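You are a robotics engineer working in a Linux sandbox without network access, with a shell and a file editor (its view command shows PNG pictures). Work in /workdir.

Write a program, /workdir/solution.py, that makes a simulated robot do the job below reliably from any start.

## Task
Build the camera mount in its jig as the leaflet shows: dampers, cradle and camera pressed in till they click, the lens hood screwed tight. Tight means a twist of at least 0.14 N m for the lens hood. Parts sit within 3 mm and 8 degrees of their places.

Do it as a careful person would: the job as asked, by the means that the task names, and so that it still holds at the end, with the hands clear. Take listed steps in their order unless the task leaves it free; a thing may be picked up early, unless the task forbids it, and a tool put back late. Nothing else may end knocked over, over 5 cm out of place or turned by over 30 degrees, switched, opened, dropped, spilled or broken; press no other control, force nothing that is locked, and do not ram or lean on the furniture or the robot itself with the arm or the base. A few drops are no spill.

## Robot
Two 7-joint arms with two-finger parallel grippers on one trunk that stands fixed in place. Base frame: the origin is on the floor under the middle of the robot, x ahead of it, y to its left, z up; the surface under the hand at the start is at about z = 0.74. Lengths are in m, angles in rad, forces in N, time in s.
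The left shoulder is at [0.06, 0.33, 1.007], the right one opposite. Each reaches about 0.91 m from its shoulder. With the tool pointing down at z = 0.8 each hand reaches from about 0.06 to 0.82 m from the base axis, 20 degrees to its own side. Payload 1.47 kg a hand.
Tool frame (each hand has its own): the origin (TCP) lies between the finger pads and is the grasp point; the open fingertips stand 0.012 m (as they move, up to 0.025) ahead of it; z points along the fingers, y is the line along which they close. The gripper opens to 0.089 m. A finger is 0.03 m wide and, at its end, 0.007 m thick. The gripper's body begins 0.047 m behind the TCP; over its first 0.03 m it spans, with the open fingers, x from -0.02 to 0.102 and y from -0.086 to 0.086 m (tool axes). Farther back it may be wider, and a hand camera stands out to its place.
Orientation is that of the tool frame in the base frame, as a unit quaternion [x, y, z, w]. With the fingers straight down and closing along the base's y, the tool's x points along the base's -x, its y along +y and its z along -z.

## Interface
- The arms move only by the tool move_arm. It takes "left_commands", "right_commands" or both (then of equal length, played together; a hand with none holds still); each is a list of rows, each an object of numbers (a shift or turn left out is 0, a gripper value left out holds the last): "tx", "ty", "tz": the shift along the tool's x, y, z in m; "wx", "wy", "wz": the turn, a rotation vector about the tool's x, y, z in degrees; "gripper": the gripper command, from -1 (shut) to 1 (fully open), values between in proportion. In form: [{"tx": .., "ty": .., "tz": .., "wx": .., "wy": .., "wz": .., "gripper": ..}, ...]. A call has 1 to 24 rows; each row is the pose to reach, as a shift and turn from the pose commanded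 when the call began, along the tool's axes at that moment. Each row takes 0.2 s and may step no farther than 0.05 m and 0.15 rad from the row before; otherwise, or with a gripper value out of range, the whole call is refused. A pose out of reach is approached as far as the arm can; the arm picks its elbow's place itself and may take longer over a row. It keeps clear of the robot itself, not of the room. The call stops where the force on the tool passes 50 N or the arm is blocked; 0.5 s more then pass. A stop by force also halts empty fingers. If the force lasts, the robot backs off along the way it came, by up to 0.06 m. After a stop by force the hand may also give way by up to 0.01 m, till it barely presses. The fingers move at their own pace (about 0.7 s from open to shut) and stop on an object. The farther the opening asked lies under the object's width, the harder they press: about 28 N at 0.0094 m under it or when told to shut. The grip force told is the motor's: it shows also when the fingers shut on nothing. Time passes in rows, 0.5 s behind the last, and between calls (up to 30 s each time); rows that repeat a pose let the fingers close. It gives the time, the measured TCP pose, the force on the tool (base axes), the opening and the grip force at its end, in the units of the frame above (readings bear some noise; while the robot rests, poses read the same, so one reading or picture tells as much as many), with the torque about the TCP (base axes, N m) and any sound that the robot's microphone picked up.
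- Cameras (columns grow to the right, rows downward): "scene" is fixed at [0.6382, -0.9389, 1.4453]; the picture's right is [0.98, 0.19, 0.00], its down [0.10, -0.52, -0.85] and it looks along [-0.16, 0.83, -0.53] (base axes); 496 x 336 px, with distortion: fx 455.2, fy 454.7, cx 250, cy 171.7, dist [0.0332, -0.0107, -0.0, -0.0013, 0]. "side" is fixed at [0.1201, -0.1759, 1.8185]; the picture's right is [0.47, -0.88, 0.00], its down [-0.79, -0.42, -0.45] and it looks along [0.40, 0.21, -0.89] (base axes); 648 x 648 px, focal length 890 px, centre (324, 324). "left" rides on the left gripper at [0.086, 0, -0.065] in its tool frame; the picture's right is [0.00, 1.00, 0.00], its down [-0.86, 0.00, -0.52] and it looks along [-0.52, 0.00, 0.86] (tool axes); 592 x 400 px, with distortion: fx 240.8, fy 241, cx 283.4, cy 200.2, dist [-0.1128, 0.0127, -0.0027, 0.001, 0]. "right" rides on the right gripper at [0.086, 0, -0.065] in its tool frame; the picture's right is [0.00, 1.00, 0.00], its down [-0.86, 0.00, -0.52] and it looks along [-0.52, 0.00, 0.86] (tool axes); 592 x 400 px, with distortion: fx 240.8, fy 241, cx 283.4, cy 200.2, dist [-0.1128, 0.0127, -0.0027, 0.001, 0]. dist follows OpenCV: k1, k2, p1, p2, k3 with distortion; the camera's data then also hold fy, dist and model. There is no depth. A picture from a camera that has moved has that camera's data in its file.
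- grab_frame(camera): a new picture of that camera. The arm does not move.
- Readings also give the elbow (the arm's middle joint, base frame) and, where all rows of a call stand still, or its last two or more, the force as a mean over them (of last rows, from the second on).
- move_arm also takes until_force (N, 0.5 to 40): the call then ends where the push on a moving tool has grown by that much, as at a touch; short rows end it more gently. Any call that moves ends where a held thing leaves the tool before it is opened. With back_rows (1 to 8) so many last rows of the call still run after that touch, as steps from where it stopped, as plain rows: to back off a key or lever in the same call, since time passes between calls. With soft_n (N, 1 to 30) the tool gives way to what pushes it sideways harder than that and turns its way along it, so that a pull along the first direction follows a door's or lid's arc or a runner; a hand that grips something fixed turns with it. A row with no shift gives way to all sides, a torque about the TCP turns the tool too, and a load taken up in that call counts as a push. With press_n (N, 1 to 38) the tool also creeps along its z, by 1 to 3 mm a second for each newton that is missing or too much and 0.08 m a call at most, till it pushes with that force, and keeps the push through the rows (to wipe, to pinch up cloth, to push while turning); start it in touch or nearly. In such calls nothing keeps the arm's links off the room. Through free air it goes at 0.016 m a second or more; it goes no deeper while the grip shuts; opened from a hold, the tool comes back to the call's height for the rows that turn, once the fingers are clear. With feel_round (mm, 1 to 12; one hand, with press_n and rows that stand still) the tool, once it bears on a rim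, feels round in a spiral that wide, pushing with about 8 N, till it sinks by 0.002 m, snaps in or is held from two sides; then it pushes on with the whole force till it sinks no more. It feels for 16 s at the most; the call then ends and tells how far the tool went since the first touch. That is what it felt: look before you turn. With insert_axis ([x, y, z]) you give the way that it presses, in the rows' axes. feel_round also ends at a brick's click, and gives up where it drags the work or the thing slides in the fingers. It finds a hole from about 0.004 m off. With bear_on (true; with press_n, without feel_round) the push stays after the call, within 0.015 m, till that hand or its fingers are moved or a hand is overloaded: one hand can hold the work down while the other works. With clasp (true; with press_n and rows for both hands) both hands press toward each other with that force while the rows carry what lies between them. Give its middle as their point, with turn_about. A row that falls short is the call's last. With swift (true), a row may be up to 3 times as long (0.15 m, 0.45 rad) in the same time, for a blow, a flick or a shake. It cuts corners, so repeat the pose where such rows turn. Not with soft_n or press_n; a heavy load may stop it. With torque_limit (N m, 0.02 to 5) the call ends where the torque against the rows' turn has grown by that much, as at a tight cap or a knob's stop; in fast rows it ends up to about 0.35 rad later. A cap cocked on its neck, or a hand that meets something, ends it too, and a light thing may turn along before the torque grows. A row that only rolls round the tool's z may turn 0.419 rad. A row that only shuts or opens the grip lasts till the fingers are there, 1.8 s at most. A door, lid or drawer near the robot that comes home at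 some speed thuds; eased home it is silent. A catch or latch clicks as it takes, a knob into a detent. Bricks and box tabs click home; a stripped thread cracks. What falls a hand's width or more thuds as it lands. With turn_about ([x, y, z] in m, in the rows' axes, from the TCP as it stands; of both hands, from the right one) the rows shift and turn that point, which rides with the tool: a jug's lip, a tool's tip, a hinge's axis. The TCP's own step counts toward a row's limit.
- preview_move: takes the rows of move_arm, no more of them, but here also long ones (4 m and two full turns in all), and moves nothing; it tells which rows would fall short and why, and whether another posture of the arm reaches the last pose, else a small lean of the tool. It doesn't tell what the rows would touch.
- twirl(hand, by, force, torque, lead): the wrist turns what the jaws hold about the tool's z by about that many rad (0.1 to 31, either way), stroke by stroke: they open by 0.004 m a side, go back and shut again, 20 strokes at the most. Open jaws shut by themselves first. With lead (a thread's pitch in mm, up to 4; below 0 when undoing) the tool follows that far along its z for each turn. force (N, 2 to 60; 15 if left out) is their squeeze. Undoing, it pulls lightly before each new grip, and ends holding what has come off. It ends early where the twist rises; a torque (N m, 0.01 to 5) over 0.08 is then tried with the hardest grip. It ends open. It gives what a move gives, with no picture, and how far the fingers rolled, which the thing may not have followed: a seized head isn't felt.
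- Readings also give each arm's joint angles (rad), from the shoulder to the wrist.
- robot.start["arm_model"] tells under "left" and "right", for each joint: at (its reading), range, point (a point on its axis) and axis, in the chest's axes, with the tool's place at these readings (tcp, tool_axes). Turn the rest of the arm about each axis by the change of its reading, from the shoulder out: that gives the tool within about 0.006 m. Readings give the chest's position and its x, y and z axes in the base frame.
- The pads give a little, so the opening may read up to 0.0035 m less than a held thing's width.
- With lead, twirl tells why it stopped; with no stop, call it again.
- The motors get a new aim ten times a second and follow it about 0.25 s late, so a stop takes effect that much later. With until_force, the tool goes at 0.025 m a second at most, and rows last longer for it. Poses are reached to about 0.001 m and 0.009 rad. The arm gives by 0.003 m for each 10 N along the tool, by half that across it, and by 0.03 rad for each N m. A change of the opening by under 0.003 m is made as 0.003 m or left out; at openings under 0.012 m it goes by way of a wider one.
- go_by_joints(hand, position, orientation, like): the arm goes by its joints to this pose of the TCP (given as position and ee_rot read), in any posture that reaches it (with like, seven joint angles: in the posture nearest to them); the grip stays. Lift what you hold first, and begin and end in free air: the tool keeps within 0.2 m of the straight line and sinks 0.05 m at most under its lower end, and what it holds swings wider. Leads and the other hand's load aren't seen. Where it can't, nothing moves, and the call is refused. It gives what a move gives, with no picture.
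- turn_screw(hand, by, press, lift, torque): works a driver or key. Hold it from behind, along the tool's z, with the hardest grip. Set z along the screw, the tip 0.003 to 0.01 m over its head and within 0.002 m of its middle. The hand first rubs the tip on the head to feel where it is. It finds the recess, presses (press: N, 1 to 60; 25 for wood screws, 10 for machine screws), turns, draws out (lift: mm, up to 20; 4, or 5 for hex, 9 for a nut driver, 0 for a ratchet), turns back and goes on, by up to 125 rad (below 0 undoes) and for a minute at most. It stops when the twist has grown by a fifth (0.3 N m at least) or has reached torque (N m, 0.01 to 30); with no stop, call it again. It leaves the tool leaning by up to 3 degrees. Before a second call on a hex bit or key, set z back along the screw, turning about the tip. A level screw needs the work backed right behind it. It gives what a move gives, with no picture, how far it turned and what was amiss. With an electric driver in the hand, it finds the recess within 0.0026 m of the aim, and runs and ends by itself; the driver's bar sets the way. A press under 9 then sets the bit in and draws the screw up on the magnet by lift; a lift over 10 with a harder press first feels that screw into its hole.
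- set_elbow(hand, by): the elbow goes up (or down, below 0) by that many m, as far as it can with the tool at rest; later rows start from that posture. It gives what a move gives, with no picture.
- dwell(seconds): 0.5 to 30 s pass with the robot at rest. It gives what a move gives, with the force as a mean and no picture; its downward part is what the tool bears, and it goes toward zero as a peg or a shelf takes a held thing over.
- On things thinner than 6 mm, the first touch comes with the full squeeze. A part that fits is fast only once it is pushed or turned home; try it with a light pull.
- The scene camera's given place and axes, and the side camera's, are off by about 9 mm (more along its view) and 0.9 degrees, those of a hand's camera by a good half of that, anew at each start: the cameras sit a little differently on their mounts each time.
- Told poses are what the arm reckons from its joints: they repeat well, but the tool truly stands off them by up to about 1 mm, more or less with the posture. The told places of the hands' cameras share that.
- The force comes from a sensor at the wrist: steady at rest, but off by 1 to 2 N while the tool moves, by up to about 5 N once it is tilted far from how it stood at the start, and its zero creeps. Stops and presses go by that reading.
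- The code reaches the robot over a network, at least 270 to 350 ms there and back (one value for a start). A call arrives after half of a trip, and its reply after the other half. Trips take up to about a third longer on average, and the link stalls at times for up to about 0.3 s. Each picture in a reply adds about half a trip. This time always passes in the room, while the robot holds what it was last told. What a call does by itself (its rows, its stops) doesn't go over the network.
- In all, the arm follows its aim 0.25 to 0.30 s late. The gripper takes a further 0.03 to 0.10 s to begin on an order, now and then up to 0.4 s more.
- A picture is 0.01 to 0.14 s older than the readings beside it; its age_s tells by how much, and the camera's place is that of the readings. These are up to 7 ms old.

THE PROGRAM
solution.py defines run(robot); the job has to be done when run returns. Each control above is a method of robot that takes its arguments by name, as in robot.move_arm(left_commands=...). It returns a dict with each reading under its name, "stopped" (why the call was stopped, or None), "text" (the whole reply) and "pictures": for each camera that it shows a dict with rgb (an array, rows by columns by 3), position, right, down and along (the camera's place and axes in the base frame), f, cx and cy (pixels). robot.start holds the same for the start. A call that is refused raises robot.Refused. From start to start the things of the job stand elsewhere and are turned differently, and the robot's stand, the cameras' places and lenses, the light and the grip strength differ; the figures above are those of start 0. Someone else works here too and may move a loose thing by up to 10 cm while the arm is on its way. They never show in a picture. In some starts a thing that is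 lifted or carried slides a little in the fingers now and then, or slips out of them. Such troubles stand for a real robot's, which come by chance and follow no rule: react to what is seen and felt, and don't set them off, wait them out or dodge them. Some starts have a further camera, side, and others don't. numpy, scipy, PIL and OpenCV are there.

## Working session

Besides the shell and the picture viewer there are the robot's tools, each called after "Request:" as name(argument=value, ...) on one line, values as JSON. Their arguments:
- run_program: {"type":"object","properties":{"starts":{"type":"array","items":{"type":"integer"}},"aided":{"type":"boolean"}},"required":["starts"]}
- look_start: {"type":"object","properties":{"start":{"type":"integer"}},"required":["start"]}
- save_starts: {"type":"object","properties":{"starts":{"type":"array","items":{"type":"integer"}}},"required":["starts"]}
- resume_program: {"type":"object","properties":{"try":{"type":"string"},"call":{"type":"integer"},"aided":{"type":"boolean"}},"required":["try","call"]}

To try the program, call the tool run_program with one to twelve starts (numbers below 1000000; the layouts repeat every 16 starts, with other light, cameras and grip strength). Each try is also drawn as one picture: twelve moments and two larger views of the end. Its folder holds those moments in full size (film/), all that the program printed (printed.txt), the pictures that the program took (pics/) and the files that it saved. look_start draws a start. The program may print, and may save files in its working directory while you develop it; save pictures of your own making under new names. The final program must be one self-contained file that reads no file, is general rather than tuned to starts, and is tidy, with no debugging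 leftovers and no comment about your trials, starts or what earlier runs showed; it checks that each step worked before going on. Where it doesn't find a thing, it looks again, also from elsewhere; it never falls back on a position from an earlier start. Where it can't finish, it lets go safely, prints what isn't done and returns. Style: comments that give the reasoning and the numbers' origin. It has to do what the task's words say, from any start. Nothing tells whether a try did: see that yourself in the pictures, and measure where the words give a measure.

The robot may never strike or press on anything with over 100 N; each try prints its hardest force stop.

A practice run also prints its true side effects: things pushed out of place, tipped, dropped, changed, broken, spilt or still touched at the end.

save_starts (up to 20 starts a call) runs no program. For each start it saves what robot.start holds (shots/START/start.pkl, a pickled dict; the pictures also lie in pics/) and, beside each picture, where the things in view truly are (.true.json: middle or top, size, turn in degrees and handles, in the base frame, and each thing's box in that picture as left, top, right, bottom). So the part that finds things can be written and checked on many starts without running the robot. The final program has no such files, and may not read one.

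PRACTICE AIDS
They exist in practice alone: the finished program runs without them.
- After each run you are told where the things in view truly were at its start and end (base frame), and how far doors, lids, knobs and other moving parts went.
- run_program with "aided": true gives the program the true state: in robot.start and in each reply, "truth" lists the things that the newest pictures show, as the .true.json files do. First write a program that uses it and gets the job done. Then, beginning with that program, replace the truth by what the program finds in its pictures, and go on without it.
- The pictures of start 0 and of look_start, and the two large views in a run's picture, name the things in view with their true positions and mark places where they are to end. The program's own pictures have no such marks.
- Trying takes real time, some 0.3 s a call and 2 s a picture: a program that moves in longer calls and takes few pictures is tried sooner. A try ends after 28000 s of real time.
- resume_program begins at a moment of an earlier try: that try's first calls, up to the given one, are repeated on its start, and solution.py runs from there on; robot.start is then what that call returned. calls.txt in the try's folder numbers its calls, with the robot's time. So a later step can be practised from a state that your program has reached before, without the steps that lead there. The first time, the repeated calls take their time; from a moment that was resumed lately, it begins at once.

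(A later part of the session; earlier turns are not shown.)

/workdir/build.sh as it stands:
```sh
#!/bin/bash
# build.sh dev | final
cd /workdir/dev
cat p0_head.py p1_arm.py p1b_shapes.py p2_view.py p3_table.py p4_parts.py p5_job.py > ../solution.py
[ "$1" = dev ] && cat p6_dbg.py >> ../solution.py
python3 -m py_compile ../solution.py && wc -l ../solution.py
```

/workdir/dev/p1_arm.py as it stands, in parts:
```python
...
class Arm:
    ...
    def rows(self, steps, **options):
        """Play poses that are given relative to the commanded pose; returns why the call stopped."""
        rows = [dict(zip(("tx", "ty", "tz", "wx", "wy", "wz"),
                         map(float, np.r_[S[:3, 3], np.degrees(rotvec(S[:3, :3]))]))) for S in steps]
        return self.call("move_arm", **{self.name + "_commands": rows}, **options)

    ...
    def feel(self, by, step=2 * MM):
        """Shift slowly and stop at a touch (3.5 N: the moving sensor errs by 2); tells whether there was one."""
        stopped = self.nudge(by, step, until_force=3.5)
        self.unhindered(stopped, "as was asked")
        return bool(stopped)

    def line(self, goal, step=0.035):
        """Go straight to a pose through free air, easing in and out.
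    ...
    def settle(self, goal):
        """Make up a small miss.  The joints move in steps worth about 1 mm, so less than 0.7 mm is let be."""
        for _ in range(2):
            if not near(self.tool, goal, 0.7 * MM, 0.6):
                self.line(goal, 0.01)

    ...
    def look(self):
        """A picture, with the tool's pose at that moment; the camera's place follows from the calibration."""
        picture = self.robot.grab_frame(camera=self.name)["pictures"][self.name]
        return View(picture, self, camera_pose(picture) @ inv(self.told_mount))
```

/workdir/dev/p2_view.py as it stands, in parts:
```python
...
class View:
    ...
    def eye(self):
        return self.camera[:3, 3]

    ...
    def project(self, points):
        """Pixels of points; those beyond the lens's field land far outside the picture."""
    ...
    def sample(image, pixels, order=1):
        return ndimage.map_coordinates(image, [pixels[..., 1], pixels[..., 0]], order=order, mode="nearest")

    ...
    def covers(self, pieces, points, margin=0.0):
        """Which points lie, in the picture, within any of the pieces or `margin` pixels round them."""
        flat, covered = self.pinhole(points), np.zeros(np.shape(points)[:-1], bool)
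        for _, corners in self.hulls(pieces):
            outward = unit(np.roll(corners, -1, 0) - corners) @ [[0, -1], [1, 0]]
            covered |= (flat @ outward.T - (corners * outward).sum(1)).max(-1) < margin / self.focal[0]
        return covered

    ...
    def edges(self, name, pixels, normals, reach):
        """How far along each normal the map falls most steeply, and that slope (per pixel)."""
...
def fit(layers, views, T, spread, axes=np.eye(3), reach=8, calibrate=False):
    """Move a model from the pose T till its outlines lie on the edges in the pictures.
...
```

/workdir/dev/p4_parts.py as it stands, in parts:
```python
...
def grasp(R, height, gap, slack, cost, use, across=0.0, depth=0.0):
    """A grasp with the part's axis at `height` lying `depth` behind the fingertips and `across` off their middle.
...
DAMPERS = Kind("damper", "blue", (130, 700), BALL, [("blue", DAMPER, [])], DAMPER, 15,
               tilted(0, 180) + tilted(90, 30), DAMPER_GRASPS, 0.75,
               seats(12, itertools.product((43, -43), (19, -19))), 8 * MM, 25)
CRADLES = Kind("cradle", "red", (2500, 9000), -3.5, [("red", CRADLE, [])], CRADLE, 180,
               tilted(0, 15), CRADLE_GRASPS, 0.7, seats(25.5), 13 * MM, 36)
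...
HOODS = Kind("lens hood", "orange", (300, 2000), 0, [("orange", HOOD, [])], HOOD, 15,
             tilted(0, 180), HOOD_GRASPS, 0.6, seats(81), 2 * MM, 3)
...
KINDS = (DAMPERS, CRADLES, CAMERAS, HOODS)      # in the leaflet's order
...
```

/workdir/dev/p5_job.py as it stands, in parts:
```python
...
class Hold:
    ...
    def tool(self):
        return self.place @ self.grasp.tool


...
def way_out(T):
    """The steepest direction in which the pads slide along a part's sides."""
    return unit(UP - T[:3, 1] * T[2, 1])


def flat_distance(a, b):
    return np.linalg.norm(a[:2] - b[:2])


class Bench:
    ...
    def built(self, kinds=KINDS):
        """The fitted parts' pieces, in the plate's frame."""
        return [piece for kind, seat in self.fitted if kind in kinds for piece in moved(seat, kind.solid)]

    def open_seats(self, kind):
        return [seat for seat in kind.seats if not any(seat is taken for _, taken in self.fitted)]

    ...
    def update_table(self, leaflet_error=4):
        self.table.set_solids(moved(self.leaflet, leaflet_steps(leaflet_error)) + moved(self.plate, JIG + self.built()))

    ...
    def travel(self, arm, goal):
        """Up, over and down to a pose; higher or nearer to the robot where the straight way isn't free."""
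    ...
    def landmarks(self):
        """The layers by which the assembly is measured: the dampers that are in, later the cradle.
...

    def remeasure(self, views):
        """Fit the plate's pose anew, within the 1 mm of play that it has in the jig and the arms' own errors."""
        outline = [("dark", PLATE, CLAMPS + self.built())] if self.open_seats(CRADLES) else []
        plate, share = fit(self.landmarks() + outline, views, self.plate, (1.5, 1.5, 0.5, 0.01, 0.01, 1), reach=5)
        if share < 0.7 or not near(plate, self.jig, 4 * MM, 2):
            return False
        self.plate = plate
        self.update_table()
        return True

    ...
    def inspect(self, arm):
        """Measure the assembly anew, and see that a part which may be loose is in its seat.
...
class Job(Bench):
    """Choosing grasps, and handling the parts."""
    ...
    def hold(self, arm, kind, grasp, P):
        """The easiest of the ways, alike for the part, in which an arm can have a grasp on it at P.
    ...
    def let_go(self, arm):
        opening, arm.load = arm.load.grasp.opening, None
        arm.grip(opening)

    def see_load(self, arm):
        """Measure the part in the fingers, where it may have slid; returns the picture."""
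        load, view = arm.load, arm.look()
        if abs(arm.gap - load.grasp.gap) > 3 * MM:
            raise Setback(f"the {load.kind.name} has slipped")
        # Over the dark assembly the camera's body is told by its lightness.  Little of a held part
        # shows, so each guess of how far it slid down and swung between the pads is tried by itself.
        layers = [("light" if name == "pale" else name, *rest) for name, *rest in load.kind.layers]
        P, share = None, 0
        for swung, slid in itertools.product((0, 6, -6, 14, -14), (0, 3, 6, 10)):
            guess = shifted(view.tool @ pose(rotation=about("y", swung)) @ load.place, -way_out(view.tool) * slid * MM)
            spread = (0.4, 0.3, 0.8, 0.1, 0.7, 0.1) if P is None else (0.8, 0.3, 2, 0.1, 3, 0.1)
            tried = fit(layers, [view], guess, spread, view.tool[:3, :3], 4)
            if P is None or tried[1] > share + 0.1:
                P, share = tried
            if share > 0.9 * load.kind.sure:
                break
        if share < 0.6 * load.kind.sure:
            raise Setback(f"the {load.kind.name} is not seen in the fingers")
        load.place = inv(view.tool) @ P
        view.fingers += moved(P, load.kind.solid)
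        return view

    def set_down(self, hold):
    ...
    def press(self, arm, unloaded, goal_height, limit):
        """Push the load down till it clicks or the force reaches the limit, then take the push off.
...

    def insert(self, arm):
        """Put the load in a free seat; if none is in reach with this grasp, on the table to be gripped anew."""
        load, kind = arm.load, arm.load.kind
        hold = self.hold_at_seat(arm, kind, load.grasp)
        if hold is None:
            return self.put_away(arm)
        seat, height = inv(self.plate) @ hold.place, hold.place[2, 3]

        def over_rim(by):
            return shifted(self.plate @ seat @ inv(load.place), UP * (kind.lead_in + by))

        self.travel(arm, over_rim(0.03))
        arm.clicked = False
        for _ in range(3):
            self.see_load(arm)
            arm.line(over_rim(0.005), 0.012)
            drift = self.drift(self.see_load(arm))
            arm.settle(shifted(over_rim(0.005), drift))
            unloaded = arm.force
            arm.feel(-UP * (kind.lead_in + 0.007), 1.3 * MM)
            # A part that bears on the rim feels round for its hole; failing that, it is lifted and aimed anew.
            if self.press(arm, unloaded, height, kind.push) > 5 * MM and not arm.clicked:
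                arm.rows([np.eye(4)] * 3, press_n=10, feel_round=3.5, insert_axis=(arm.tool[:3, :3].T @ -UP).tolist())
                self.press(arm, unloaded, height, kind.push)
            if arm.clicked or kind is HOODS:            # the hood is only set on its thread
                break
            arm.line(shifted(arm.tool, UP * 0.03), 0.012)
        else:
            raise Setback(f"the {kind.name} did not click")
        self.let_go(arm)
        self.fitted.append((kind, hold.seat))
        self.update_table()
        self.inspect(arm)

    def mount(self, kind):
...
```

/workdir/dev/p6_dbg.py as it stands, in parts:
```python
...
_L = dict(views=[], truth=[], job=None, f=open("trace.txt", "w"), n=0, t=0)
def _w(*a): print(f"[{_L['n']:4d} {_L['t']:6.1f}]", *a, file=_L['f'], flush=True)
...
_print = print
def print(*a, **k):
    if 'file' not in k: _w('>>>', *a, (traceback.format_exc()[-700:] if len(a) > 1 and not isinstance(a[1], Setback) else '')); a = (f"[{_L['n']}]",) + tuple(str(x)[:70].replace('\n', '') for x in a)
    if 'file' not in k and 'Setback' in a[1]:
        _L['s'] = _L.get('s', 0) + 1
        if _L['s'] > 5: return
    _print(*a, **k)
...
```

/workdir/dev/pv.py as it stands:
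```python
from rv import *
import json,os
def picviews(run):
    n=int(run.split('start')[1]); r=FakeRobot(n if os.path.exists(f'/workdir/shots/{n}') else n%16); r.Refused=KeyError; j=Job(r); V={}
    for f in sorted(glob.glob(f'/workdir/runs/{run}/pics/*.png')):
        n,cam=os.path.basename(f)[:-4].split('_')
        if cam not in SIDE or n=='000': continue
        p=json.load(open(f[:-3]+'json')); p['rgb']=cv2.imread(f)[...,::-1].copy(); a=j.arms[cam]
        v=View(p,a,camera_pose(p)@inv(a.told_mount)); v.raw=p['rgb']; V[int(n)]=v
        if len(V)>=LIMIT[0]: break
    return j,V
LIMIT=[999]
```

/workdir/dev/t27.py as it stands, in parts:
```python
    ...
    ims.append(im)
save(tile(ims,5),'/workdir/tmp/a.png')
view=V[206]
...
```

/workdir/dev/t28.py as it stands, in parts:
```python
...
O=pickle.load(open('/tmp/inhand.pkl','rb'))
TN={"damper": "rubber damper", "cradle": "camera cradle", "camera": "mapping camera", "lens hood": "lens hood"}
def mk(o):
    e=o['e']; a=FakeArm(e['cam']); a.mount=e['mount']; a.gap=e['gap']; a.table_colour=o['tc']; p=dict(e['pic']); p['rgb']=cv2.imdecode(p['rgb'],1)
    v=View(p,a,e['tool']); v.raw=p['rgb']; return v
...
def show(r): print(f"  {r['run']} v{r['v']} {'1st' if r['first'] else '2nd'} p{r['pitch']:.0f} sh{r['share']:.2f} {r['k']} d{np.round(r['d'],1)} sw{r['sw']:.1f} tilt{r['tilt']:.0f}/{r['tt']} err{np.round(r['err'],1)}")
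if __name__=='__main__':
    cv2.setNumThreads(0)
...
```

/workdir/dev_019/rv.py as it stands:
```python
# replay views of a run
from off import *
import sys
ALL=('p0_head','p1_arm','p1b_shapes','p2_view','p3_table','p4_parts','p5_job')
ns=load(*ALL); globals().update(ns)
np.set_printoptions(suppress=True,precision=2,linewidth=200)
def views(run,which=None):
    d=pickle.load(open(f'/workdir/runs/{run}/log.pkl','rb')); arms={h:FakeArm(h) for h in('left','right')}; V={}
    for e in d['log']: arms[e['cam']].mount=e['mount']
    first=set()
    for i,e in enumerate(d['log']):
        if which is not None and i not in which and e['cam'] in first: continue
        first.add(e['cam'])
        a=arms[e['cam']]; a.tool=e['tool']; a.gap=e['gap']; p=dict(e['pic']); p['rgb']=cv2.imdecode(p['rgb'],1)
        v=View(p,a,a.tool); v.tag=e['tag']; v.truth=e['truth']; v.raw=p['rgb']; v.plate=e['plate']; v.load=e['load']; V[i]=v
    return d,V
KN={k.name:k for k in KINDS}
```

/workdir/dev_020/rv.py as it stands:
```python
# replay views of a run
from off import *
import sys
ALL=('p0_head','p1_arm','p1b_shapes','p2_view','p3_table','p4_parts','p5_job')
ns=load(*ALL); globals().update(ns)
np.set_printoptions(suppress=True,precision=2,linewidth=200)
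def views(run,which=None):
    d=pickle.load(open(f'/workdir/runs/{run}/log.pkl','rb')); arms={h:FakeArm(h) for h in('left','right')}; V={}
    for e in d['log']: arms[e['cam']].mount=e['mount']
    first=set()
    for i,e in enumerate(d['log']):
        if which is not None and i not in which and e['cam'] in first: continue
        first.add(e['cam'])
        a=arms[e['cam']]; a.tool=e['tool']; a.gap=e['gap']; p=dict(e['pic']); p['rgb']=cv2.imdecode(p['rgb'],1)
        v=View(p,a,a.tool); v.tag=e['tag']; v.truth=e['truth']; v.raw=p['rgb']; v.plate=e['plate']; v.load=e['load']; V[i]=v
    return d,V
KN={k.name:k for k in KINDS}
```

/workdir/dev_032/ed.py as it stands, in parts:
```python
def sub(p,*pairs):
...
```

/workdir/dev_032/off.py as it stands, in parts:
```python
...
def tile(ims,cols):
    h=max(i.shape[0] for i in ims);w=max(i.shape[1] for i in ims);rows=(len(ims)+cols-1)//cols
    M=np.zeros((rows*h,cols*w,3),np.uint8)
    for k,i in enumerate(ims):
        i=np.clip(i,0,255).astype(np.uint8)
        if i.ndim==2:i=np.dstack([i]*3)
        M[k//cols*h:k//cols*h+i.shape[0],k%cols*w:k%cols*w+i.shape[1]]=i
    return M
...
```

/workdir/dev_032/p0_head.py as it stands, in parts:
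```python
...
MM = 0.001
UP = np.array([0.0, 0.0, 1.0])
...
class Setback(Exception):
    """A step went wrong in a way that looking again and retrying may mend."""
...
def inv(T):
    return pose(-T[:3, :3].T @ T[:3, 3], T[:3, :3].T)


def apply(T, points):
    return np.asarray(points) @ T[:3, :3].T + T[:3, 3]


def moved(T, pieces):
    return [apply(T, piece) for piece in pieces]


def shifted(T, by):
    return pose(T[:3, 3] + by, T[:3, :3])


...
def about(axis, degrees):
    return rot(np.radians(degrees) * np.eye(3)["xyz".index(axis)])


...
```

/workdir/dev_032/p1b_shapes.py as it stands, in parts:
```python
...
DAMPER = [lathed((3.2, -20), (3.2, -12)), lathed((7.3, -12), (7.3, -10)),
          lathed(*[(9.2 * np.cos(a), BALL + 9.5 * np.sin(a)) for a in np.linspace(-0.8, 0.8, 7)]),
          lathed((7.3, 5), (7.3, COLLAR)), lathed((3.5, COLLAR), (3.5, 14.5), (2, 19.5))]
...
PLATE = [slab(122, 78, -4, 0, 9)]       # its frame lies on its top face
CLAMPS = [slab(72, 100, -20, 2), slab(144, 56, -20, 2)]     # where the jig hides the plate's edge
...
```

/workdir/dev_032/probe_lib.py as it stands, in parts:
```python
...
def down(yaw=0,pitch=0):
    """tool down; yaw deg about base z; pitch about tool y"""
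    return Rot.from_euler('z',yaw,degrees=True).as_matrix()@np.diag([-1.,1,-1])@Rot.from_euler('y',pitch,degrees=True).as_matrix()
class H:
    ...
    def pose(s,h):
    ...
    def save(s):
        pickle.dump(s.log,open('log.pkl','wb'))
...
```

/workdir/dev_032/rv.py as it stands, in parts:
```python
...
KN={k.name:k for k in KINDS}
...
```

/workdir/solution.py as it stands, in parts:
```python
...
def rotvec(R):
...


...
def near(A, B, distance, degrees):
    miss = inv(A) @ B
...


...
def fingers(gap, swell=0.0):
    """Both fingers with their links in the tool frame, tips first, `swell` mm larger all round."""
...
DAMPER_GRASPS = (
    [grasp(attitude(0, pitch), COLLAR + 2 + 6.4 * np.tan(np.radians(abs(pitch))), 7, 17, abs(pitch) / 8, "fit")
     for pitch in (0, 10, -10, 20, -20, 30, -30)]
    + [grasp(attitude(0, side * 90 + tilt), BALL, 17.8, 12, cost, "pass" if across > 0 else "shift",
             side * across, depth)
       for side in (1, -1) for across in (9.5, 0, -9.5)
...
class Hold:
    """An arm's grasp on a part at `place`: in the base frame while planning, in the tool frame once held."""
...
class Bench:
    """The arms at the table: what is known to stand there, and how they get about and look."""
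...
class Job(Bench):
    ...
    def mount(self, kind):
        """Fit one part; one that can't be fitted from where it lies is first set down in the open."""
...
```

```bash
cd /workdir/dev; mkdir -p ../bak039; cp p*.py ../bak039/; cat ed.py; python - <<'E'
from ed import sub
sub('p5_job.py',
('''        """Measure the part in the fingers, where it may have slid; returns the picture."""
        load, view = arm.load, arm.look()
        if abs(arm.gap - load.grasp.gap) > 3 * MM:
            raise Setback(f"the {load.kind.name} has slipped")
        # Over the dark assembly the camera's body is told by its lightness.  Little of a held part
        # shows, so each guess of how far it slid down and swung between the pads is tried by itself.
        layers = [("light" if name == "pale" else name, *rest) for name, *rest in load.kind.layers]
        P, share = None, 0
        for swung, slid in itertools.product((0, 6, -6, 14, -14), (0, 3, 6, 10)):
            guess = shifted(view.tool @ pose(rotation=about("y", swung)) @ load.place, -way_out(view.tool) * slid * MM)
            spread = (0.4, 0.3, 0.8, 0.1, 0.7, 0.1) if P is None else (0.8, 0.3, 2, 0.1, 3, 0.1)
            tried = fit(layers, [view], guess, spread, view.tool[:3, :3], 4)
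            if P is None or tried[1] > share + 0.1:
                P, share = tried
            if share > 0.9 * load.kind.sure:
                break
        if share < 0.6 * load.kind.sure:
            raise Setback(f"the {load.kind.name} is not seen in the fingers")
        load.place = inv(view.tool) @ P
        view.fingers += moved(P, load.kind.solid)
        return view
''','''        """Measure the part in the fingers, where it may have slid down; returns the picture.

        Too little of it shows to tell a swing from a slide.  The flat pads keep it from swinging
        unless it is pushed, so the fit is only free along the way that its weight pulls it.
        """
        load, kind, view = arm.load, arm.load.kind, arm.look()
        if abs(arm.gap - load.grasp.gap) > 3 * MM:
            raise Setback(f"the {kind.name} has slipped")
        # Over the dark assembly the camera's body is told by its lightness; a damper's stem lies in the fingers' shade.
        layers = [("light" if name == "pale" else name, *rest) for name, *rest in kind.layers]
        layers = [("blue", DAMPER[:-1], DAMPER[-1:])] if kind is DAMPERS else layers
        gripped, closing, out = view.tool @ load.place, view.tool[:3, 1], way_out(view.tool)
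        P, share = None, 0
        for slid in (0, 3, 6, 10):
            tried = fit(layers, [view], shifted(gripped, -out * slid * MM), (0.4, 0.3, 1, 0.1, 0.7, 0.1),
                        np.c_[np.cross(closing, out), closing, out], 4)
            if P is None or tried[1] > share + 0.1:
                P, share = tried
            if share > 0.9 * kind.sure:
                break
        if share < 0.6 * kind.sure:
            # Pitched fingers hide a damper all but wholly, as long as it has not slid.
            if len(view.outline(moved(gripped, layers[0][1]), view.fingers)[0]) > 10 or kind is not DAMPERS:
                raise Setback(f"the {kind.name} is not seen in the fingers")
            P = gripped
        load.place = inv(view.tool) @ P
        view.fingers += moved(P, kind.solid)
        return view
'''),
('''        self.travel(arm, over_rim(0.03))
        arm.clicked = False
        for _ in range(3):
            self.see_load(arm)
            arm.line(over_rim(0.005), 0.012)
            drift = self.drift(self.see_load(arm))
            arm.settle(shifted(over_rim(0.005), drift))
            unloaded = arm.force
            arm.feel(-UP * (kind.lead_in + 0.007), 1.3 * MM)
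            # A part that bears on the rim feels round for its hole; failing that, it is lifted and aimed anew.
            if self.press(arm, unloaded, height, kind.push) > 5 * MM and not arm.clicked:
                arm.rows([np.eye(4)] * 3, press_n=10, feel_round=3.5, insert_axis=(arm.tool[:3, :3].T @ -UP).tolist())
                self.press(arm, unloaded, height, kind.push)
            if arm.clicked or kind is HOODS:            # the hood is only set on its thread
                break
            arm.line(shifted(arm.tool, UP * 0.03), 0.012)
        else:
            raise Setback(f"the {kind.name} did not click")
        self.let_go(arm)
        self.fitted.append((kind, hold.seat))
        self.update_table()
        self.inspect(arm)
''','''        self.travel(arm, over_rim(0.03))
        arm.clicked, unloaded = False, arm.force
        self.see_load(arm)
        arm.line(over_rim(0.005), 0.012)
        drift = self.drift(self.see_load(arm))
        arm.settle(shifted(over_rim(0.005), drift))
        arm.feel(-UP * (kind.lead_in + 0.007), 1.3 * MM)
        if self.press(arm, unloaded, height, kind.push) > 5 * MM and not arm.clicked:       # it bears on the rim
            arm.rows([np.eye(4)] * 3, press_n=10, feel_round=3.5, insert_axis=(arm.tool[:3, :3].T @ -UP).tolist())
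            self.press(arm, unloaded, height, kind.push)
        if not arm.clicked and kind is not HOODS:       # the hood is only set on its thread
            # If it comes free it is gripped anew, since the push may have swung it.  If not, it is in its hole.
            if not self.holds_fast(arm, seat):
                raise Setback(f"the {kind.name} did not click")
            self.press(arm, unloaded, np.inf, 36)
        self.let_go(arm)
        self.fitted.append((kind, hold.seat))
        self.update_table()
        self.inspect(arm, doubt=not arm.clicked)
'''),
('''    def insert(self, arm):
''','''    def holds_fast(self, arm, seat):
        """Pull the load up by 5 mm, less than the jig's clamps are high, and see whether the assembly comes along."""
        arm.settle(shifted(arm.tool, UP * 5 * MM))
        view = arm.look()
        view.fingers += moved(view.tool @ arm.load.place, arm.load.kind.solid)
        plate, share = fit(self.landmarks() + self.plate_edge(), [view], self.plate, (0.5, 0.5, 4, 1.5, 1.5, 0.5))
        return share > 0.6 and ((plate - self.plate) @ seat)[2, 3] > 2.5 * MM

    def insert(self, arm):
'''),
('''    def remeasure(self, views):
        """Fit the plate's pose anew, within the 1 mm of play that it has in the jig and the arms' own errors."""
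        outline = [("dark", PLATE, CLAMPS + self.built())] if self.open_seats(CRADLES) else []
        plate, share = fit(self.landmarks() + outline, views, self.plate, (1.5, 1.5, 0.5, 0.01, 0.01, 1), reach=5)
''','''    def plate_edge(self):
        """One more such layer, till the cradle shades it."""
        return [("dark", PLATE, CLAMPS + self.built())] if self.open_seats(CRADLES) else []

    def remeasure(self, views):
        """Fit the plate's pose anew, within the 1 mm of play that it has in the jig and the arms' own errors."""
        plate, share = fit(self.landmarks() + self.plate_edge(), views, self.plate, (1.5, 1.5, 0.5, 0.01, 0.01, 1),
                           reach=5)
'''),
)
E
grep -n "def inspect" -A26 p5_job.py
```

```text
def sub(p,*pairs):
    p='/workdir/dev/'+p+'.py'; s=open(p).read()
    for a,b in pairs:
        if isinstance(a,tuple):
            i=s.index(a[0]); j=s.index(a[1],i) if a[1] else len(s); s=s[:i]+b+s[j:]
        else:
            assert a in s,(p,a); s=s.replace(a,b)
    open(p,'w').write(s)
299:    def inspect(self, arm):
300-        """Measure the assembly anew, and see that a part which may be loose is in its seat.
301-
302-        That is a hood which has had no turn yet.  What clicked is fast unless it was heard to
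303-        pop out, and must not be pulled at: the plate would come out of the jig with it.
304-        """
305-        popped = any(each.popped for each in self.arms.values())
306-        doubted = [(kind, seat) for kind, seat in self.fitted
307-                   if kind is self.fitted[-1][0] and (popped or kind is HOODS and not self.screwed)]
308-        target = self.plate[:3, 3] + UP * max([seat[2, 3] / 2 for _, seat in self.fitted], default=0)
309-        measured, self.measured_by = False, arm
310-        for again in range(3):
311-            views = self.peek(target, [arm], again)
312-            if not views:
313-                return
314-            measured = measured or self.remeasure(views)
315-            doubted = [(kind, seat) for kind, seat in doubted if not self.in_seat(kind, seat, views)]
316-            if measured and not doubted:
317-                break
318-        for kind, seat in doubted:
319-            self.vacate(seat)
320-            self.leads[kind].insert(0, apply(self.plate, seat[:3, 3]))
321-        if doubted:
322-            raise Setback(f"the {doubted[0][0].name} is not in its seat")
323-
324-    def vacate(self, seat):
325-        self.fitted = [part for part in self.fitted if part[1] is not seat]Traceback (most recent call last):
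  File "<stdin>", line 2, in <module>
  File "/workdir/dev/ed.py", line 2, in sub
    p='/workdir/dev/'+p+'.py'; s=open(p).read()
                                 ~~~~^^^
FileNotFoundError: [Errno 2] No such file or directory: '/workdir/dev/p5_job.py.py'
```

```bash
cd /workdir/dev; python - <<'E'
from ed import sub
sub('p5_job',
(('        """Measure the part in the fingers, where it may have slid; returns','    def set_down'),
'''        """Measure the part in the fingers, where it may have slid down; returns the picture.

        Too little of it shows to tell a swing from a slide.  The flat pads keep it from swinging
        unless it is pushed, so the fit is only free along the way that its weight pulls it.
        """
        load, kind, view = arm.load, arm.load.kind, arm.look()
        if abs(arm.gap - load.grasp.gap) > 3 * MM:
            raise Setback(f"the {kind.name} has slipped")
        # Over the dark assembly the camera's body is told by its lightness; a damper's stem is in the fingers' shade.
        layers = [("light" if name == "pale" else name, *rest) for name, *rest in kind.layers]
        layers = [("blue", DAMPER[:-1], DAMPER[-1:])] if kind is DAMPERS else layers
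        gripped, closing, out = view.tool @ load.place, view.tool[:3, 1], way_out(view.tool)
        P, share = None, 0
        for slid in (0, 3, 6, 10):
            tried = fit(layers, [view], shifted(gripped, -out * slid * MM), (0.4, 0.3, 1, 0.1, 0.7, 0.1),
                        np.c_[np.cross(closing, out), closing, out], 4)
            if P is None or tried[1] > share + 0.1:
                P, share = tried
            if share > 0.9 * kind.sure:
                break
        if share < 0.6 * kind.sure:
            # Pitched fingers leave too little of a damper in sight for a fit, as long as it has not slid.
            if kind is not DAMPERS or len(view.outline(moved(gripped, DAMPER[:-1]), view.fingers)[0]) >= 10:
                raise Setback(f"the {kind.name} is not seen in the fingers")
            P = gripped
        load.place = inv(view.tool) @ P
        view.fingers += moved(P, kind.solid)
        return view

'''),
(('''        arm.clicked = False
        for _ in range(3):
''','    def mount('),'''        arm.clicked, unloaded = False, arm.force
        self.see_load(arm)
        arm.line(over_rim(0.005), 0.012)
        drift = self.drift(self.see_load(arm))
        arm.settle(shifted(over_rim(0.005), drift))
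        arm.feel(-UP * (kind.lead_in + 0.007), 1.3 * MM)
        if self.press(arm, unloaded, height, kind.push) > 5 * MM and not arm.clicked:       # it bears on the rim
            arm.rows([np.eye(4)] * 3, press_n=10, feel_round=3.5, insert_axis=(arm.tool[:3, :3].T @ -UP).tolist())
            self.press(arm, unloaded, height, kind.push)
        if not arm.clicked and kind is not HOODS:       # the hood is only set on its thread
            # A part that comes free is gripped anew, since the push may have swung it.  One that doesn't
            # is wedged in its hole: lifted farther it would carry the plate off, so it gets the hardest push.
            if self.comes_free(arm, seat):
                raise Setback(f"the {kind.name} did not click")
            self.press(arm, unloaded, np.inf, CRADLES.push)
        self.let_go(arm)
        self.fitted.append((kind, hold.seat))
        self.unclicked = None if arm.clicked else hold.seat
        self.update_table()
        self.inspect(arm)

'''),
('''    def insert(self, arm):
''','''    def comes_free(self, arm, seat):
        """Lift the load by 5 mm, less than the jig's clamps are high, and see that the plate stays down."""
        arm.settle(shifted(arm.tool, UP * 5 * MM))
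        view = arm.look()
        view.fingers += moved(view.tool @ arm.load.place, arm.load.kind.solid)
        plate, share = fit(self.landmarks() + self.plate_edge(), [view], self.plate, (0.5, 0.5, 4, 1.5, 1.5, 0.5))
        return share < 0.6 or ((plate - self.plate) @ seat)[2, 3] < 2.5 * MM

    def insert(self, arm):
'''),
('''    def remeasure(self, views):
        """Fit the plate's pose anew, within the 1 mm of play that it has in the jig and the arms' own errors."""
        outline = [("dark", PLATE, CLAMPS + self.built())] if self.open_seats(CRADLES) else []
        plate, share = fit(self.landmarks() + outline, views, self.plate, (1.5, 1.5, 0.5, 0.01, 0.01, 1), reach=5)
''','''    def plate_edge(self):
        """One more such layer, till the cradle shades it."""
        return [("dark", PLATE, CLAMPS + self.built())] if self.open_seats(CRADLES) else []

    def remeasure(self, views):
        """Fit the plate's pose anew, within the 1 mm of play that it has in the jig and the arms' own errors."""
        layers = self.landmarks() + self.plate_edge()
        plate, share = fit(layers, views, self.plate, (1.5, 1.5, 0.5, 0.01, 0.01, 1), reach=5)
'''),
('''        That is a hood which has had no turn yet.  What clicked is fast unless it was heard to
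        pop out, and must not be pulled at: the plate would come out of the jig with it.
''','''        That is one which has neither clicked nor been turned.  Any other is fast unless it was heard
        to pop out, and must not be pulled at: the plate would come out of the jig with it.
'''),
('(popped or kind is HOODS and not self.screwed)]','(popped or seat is self.unclicked and not self.screwed)]'),
('''                break
        for kind, seat in doubted:
''','''                break
        if not measured:                                # a fallen part may hide it; only a clear fit elsewhere counts
            plate, share = fit(self.landmarks() + self.plate_edge(), views, self.plate, (10, 10, 4, 3, 3, 8), reach=24)
            if share > 0.6 and not near(plate, self.jig, 5 * MM, 4):
                raise Setback("the assembly is not in its jig")
        for kind, seat in doubted:
'''),
('''        self.leads = None               # for each''','''        self.unclicked = None           # the seat of the last of them, if it went in without a click
        self.leads = None               # for each'''),
)
E
cd ..; ./build.sh final; awk 'length>120' solution.py; cd dev; cat > t30.py <<'E'
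from pv import *
LIMIT[0]=66
j,V=picviews('039_start4008'); S=pickle.load(open('s4008.pkl','rb')); arm=j.arms['right']; arm.mount=S['mount']; j.plate=j.jig=S['plate']
free=max(DAMPERS.seats,key=lambda s:(j.plate@s)[0,3]+(j.plate@s)[1,3]); j.fitted=[(DAMPERS,s) for s in DAMPERS.seats if s is not free]
for a,b in ((185,187),(294,296),(298,300),(302,304)):
    plate, share = fit(j.landmarks() + j.plate_edge(), [V[a],V[b]], j.plate, (10, 10, 4, 3, 3, 8), reach=24)
    print(a,round(share,2),(plate-j.plate)[:3,3]*1e3,np.degrees(rotvec(plate[:3,:3]@j.plate[:3,:3].T)))
class A(FakeArm):
    def look(s): return s.v
a=A('right'); a.gap=.007; a.load=Hold(a,DAMPERS,DAMPER_GRASPS[1],inv(DAMPER_GRASPS[1].tool))
for n in (206,208):
    v=a.v=V[n]; v.fingers=moved(v.tool,fingers(.007,.7)); j.see_load(a); D=DAMPER_GRASPS[1].tool@a.load.place; print(n,D[:3,3]*1e3,np.degrees(rotvec(D[:3,:3])))
E
python t30.py
```

```text
1758 ../solution.py
185 0.91 [0.03 0.69 1.21] [-0.65 -0.51  0.11]
294 0.7 [-2.05 -9.22  7.3 ] [-4.5   4.81 -0.93]
298 0.75 [-2.58 -8.9   7.23] [-4.32  4.32 -0.83]
302 0.75 [-2.11 -9.36  6.98] [-4.53  5.2  -0.9 ]
206 [0.34 1.26 0.7 ] [ 0.02 -0.22  0.  ]
208 [0.17 1.63 0.14] [ 0.03 -0.23 -0.  ]
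```

```bash
cd /workdir/dev; cat > t31.py <<'E'
from t28 import *
J=Job.__new__(Job)
def two(i):
    o=O[i]; e=o['e']; name,place=e['load']; kind=KN[name]; v=mk(o); J.plate=e['plate']
    J.fitted=[(k,s) for k in KINDS[:KINDS.index(kind)] for s in k.seats]
    P=v.tool@place; seat=min(kind.seats,key=lambda s:flat_distance((J.plate@s)[:3,3],P[:3,3]))
    v.fingers+=moved(P,kind.solid); out=[name,o['run'],o['i']]
    for dz in (0,-5):
        ref=shifted(J.plate,UP*dz*MM)
        plate, share = fit(J.landmarks() + J.plate_edge(), [v], ref, (0.5, 0.5, 4, 1.5, 1.5, 0.5))
        out+=[share,((plate-ref)@seat)[2,3]*1e3]
    return out
if __name__=='__main__':
    cv2.setNumThreads(0)
    with mp.Pool(2) as p: R=p.map(two,[i for i,o in enumerate(O) if not o['first'] and o['e']['load'][0]!='lens hood' and int(o['run'][:3])>=25],20)
    for name in TN:
        A=np.array([r[3:] for r in R if r[0]==name])
        if len(A):
            print(name,len(A),'false alarms',((A[:,0]>=.6)&(A[:,1]>=2.5)).sum(),'missed',((A[:,2]<.6)|(A[:,3]<2.5)).sum()); print(np.percentile(A,[0,2,10,50,90,98,100],axis=0).T)
E
export OMP_NUM_THREADS=1 OPENBLAS_NUM_THREADS=1; python t31.py
```

```text
damper 438 false alarms 7 missed 170
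[[ 0.43  0.5   0.56  0.84  1.    1.    1.  ]
 [-9.03 -6.34 -2.91 -0.04  1.17  2.28  3.39]
 [ 0.4   0.51  0.6   0.83  1.    1.    1.  ]
 [-8.29 -4.89 -1.74  4.35  5.89  6.54  7.98]]
cradle 112 false alarms 0 missed 5
[[ 0.    0.    0.98  1.    1.    1.    1.  ]
 [-0.92 -0.14  0.31  0.95  1.44  1.8   2.09]
 [ 0.    0.    0.98  1.    1.    1.    1.  ]
 [ 0.    0.    5.17  5.81  6.26  6.59  7.01]]
camera 114 false alarms 0 missed 0
[[ 0.85  0.87  0.93  1.    1.    1.    1.  ]
 [-0.89 -0.76 -0.62  0.12  1.07  1.61  2.49]
 [ 0.85  0.87  0.93  1.    1.    1.    1.  ]
 [ 4.1   4.13  4.34  5.02  5.87  6.37  7.35]]
```

```bash
cd /workdir/dev; cat > t31.py <<'E'
from t28 import *
J=Job.__new__(Job)
def two(i):
    o=O[i]; e=o['e']; name,place=e['load']; kind=KN[name]; v=mk(o); J.plate=e['plate']
    J.fitted=[(k,s) for k in KINDS[:KINDS.index(kind)] for s in k.seats]
    P=v.tool@place; seat=min(kind.seats,key=lambda s:flat_distance((J.plate@s)[:3,3],P[:3,3]))
    if kind is DAMPERS:
        for s in kind.seats:
            q=apply(J.plate@s,[[x,y,0] for x in (-.004,0,.004) for y in (-.004,0,.004)])
            if s is not seat and (v.sample(v.maps['blue'],v.project(q))>.4).sum()>=2 and not v.covers(moved(P,kind.solid),q).all(): J.fitted.append((kind,s))
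    v.fingers+=moved(P,kind.solid); out=[name+str(len(J.fitted)),o['run'],o['i']]
    hinge=np.r_[-np.sign(seat[0,3]+1e-9)*.055,0,0]
    refs=[J.plate,shifted(J.plate,-UP*5*MM),J.plate@pose(hinge,about('y',np.sign(seat[0,3]+1e-9)*np.degrees(.005/abs(seat[0,3]-hinge[0]))))@pose(-hinge)]
    for ref in refs:
        L=J.landmarks() + J.plate_edge()
        plate, share = fit(L, [v], ref, (0.5, 0.5, 3, 1, 1, 0.3))
        out+=[share,((plate-ref)@seat)[2,3]*1e3]
    return out
if __name__=='__main__':
    cv2.setNumThreads(0)
    with mp.Pool(2) as p: R=p.map(two,[i for i,o in enumerate(O) if not o['first'] and o['e']['load'][0]!='lens hood' and int(o['run'][:3])>=25],20)
    for name in sorted({r[0] for r in R}):
        A=np.array([r[3:] for r in R if r[0]==name])
        print(name,len(A),'false alarms',((A[:,0]>=.6)&(A[:,1]>=2.5)).sum(),'missed',((A[:,2]<.6)|(A[:,3]<2.5)).sum(),'hinged missed',((A[:,4]<.6)|(A[:,5]<2.5)).sum()); print(np.percentile(A[:,[0,1,3,5]],[0,2,10,50,90,98,100],axis=0).T)
    bad=[r for r in R if r[0]=='damper0' and (r[3]<.6 or r[4]<-3)][::4][:8]; ims=[]
    for r in bad:
        o=next(o for o in O if o['run']==r[1] and o['i']==r[2]); v=mk(o); im=v.raw.copy(); P=o['e']['plate']
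        pts,px,n=v.outline(moved(P,PLATE),moved(P,CLAMPS)+v.fingers); off,sl=v.edges('dark',px,n,8)
        for q in px: cv2.circle(im,tuple(np.round(q).astype(int).tolist()),0,(255,255,0),-1)
        for q in px+off[:,None]*n: cv2.circle(im,tuple(np.round(q).astype(int).tolist()),0,(255,0,0),-1)
        ims.append(cv2.resize(im[90:320,130:430],None,fx=1.5,fy=1.5))
    if ims: save(tile(ims,4),'/workdir/tmp/a.png')
E
export OMP_NUM_THREADS=1 OPENBLAS_NUM_THREADS=1; python t31.py
```

```text
camera5 114 false alarms 0 missed 0 hinged missed 0
[[ 0.85  0.87  0.93  1.    1.    1.    1.  ]
 [-0.87 -0.74 -0.58  0.13  0.97  1.36  2.12]
 [ 4.05  4.12  4.35  4.96  5.72  6.13  6.88]
 [ 3.21  3.46  4.09  5.48  7.56  8.22  8.73]]
cradle4 112 false alarms 0 missed 5 hinged missed 10
[[ 0.    0.    0.97  1.    1.    1.    1.  ]
 [-0.93 -0.49  0.06  0.61  1.07  1.23  1.65]
 [ 0.    0.    4.82  5.38  5.83  5.97  6.42]
 [ 0.    0.    2.64  6.91  7.53  7.82  8.  ]]
damper0 115 false alarms 0 missed 26 hinged missed 19
[[ 0.62  0.68  0.77  0.97  1.    1.    1.  ]
 [-4.38 -2.82 -0.81  0.39  1.15  1.54  1.6 ]
 [-2.36 -1.7   1.    5.25  6.02  6.41  6.45]
 [-4.91 -3.58  1.13  4.67  5.52  5.88  6.22]]
damper1 145 false alarms 0 missed 24 hinged missed 49
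[[ 0.61  0.72  0.8   0.85  0.99  1.    1.  ]
 [-3.5  -2.27 -0.61  0.29  0.79  1.27  1.95]
 [ 0.33  1.    2.18  4.72  5.61  6.17  6.78]
 [-0.72 -0.08  0.96  3.92  5.37  5.76  6.29]]
damper2 94 false alarms 0 missed 4 hinged missed 14
[[ 0.78  0.81  0.83  0.88  0.95  0.98  0.98]
 [-1.22 -0.72 -0.27  0.45  1.1   1.34  1.37]
 [ 0.38  1.35  4.3   5.21  5.98  6.22  6.29]
 [-0.49 -0.12  1.76  4.87  5.64  5.9   5.99]]
damper3 84 false alarms 0 missed 0 hinged missed 4
[[ 0.78  0.84  0.85  0.88  0.93  0.95  0.97]
 [-0.92 -0.52  0.    0.39  0.79  1.06  1.37]
 [ 2.68  4.05  4.81  5.23  5.72  5.89  6.31]
 [ 0.41  0.72  3.26  4.87  5.38  5.56  5.96]]
```

View /workdir/tmp/a.png

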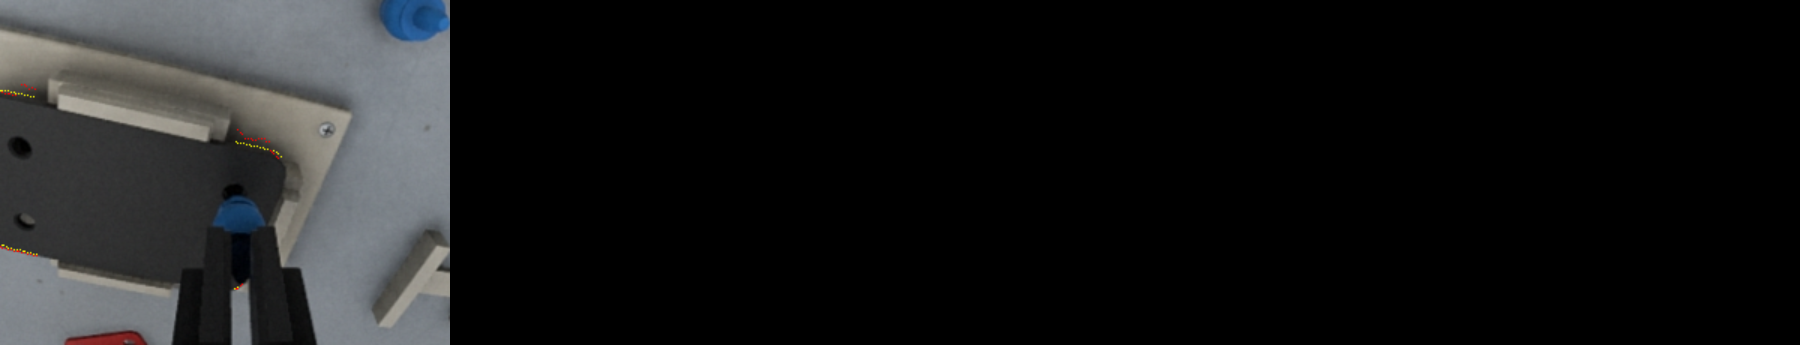

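```bash
cd /workdir/dev; python - <<'E'
from ed import sub
sub('p5_job',("self.plate, (0.5, 0.5, 4, 1.5, 1.5, 0.5))","self.plate, (0.5, 0.5, 3, 1, 1, 0.3))"))
E
cat > probe11.py <<'E'

_P=dict(n={},mode=None)
_ins,_press,_drift,_mount,_free=Job.insert,Job.press,Bench.drift,Job.mount,Job.comes_free
_cost={g:g.cost for g in DAMPER_GRASPS}
def _m(s,kind):
    n=len(s.fitted)
    for i,g in enumerate(DAMPER_GRASPS): g.cost=_cost[g]-(8 if (n,i) in ((2,3),(3,5)) else 0)
    return _mount(s,kind)
def _i(s,arm):
    n=len(s.fitted); k=_P['n'][n]=_P['n'].get(n,0)+1
    _P['mode']='aim' if n in (1,4,5,6) and k==1 else 'deaf' if n in (0,1,4,5) else None
    _w('MODE',n,k,_P['mode']); return _ins(s,arm)
def _d(s,view):
    r=_drift(s,view)
    a=np.random.default_rng(int(_L['t']*10)).uniform(0,6.28)
    return r+(np.array([np.cos(a),np.sin(a),0])*0.006 if _P['mode']=='aim' else 0)
def _p(s,arm,*a):
    r=_press(s,arm,*a)
    if _P['mode']=='deaf' and arm.clicked: arm.clicked=False; _w('DEAF')
    return r
def _f(s,arm,seat):
    r=_free(s,arm,seat); _print(arm.load.kind.name,_P['mode'],'free' if r else 'fast',[t['centre'][2] for t in _L['truth'] or [] if t['name']=='hanger plate']); return r
Job.insert,Job.press,Bench.drift,Job.mount,Job.comes_free=_i,_p,_d,_m,_f
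E
cd ..; ./build.sh dev; cat dev/probe11.py >> solution.py
```

```text
1835 ../solution.py
```

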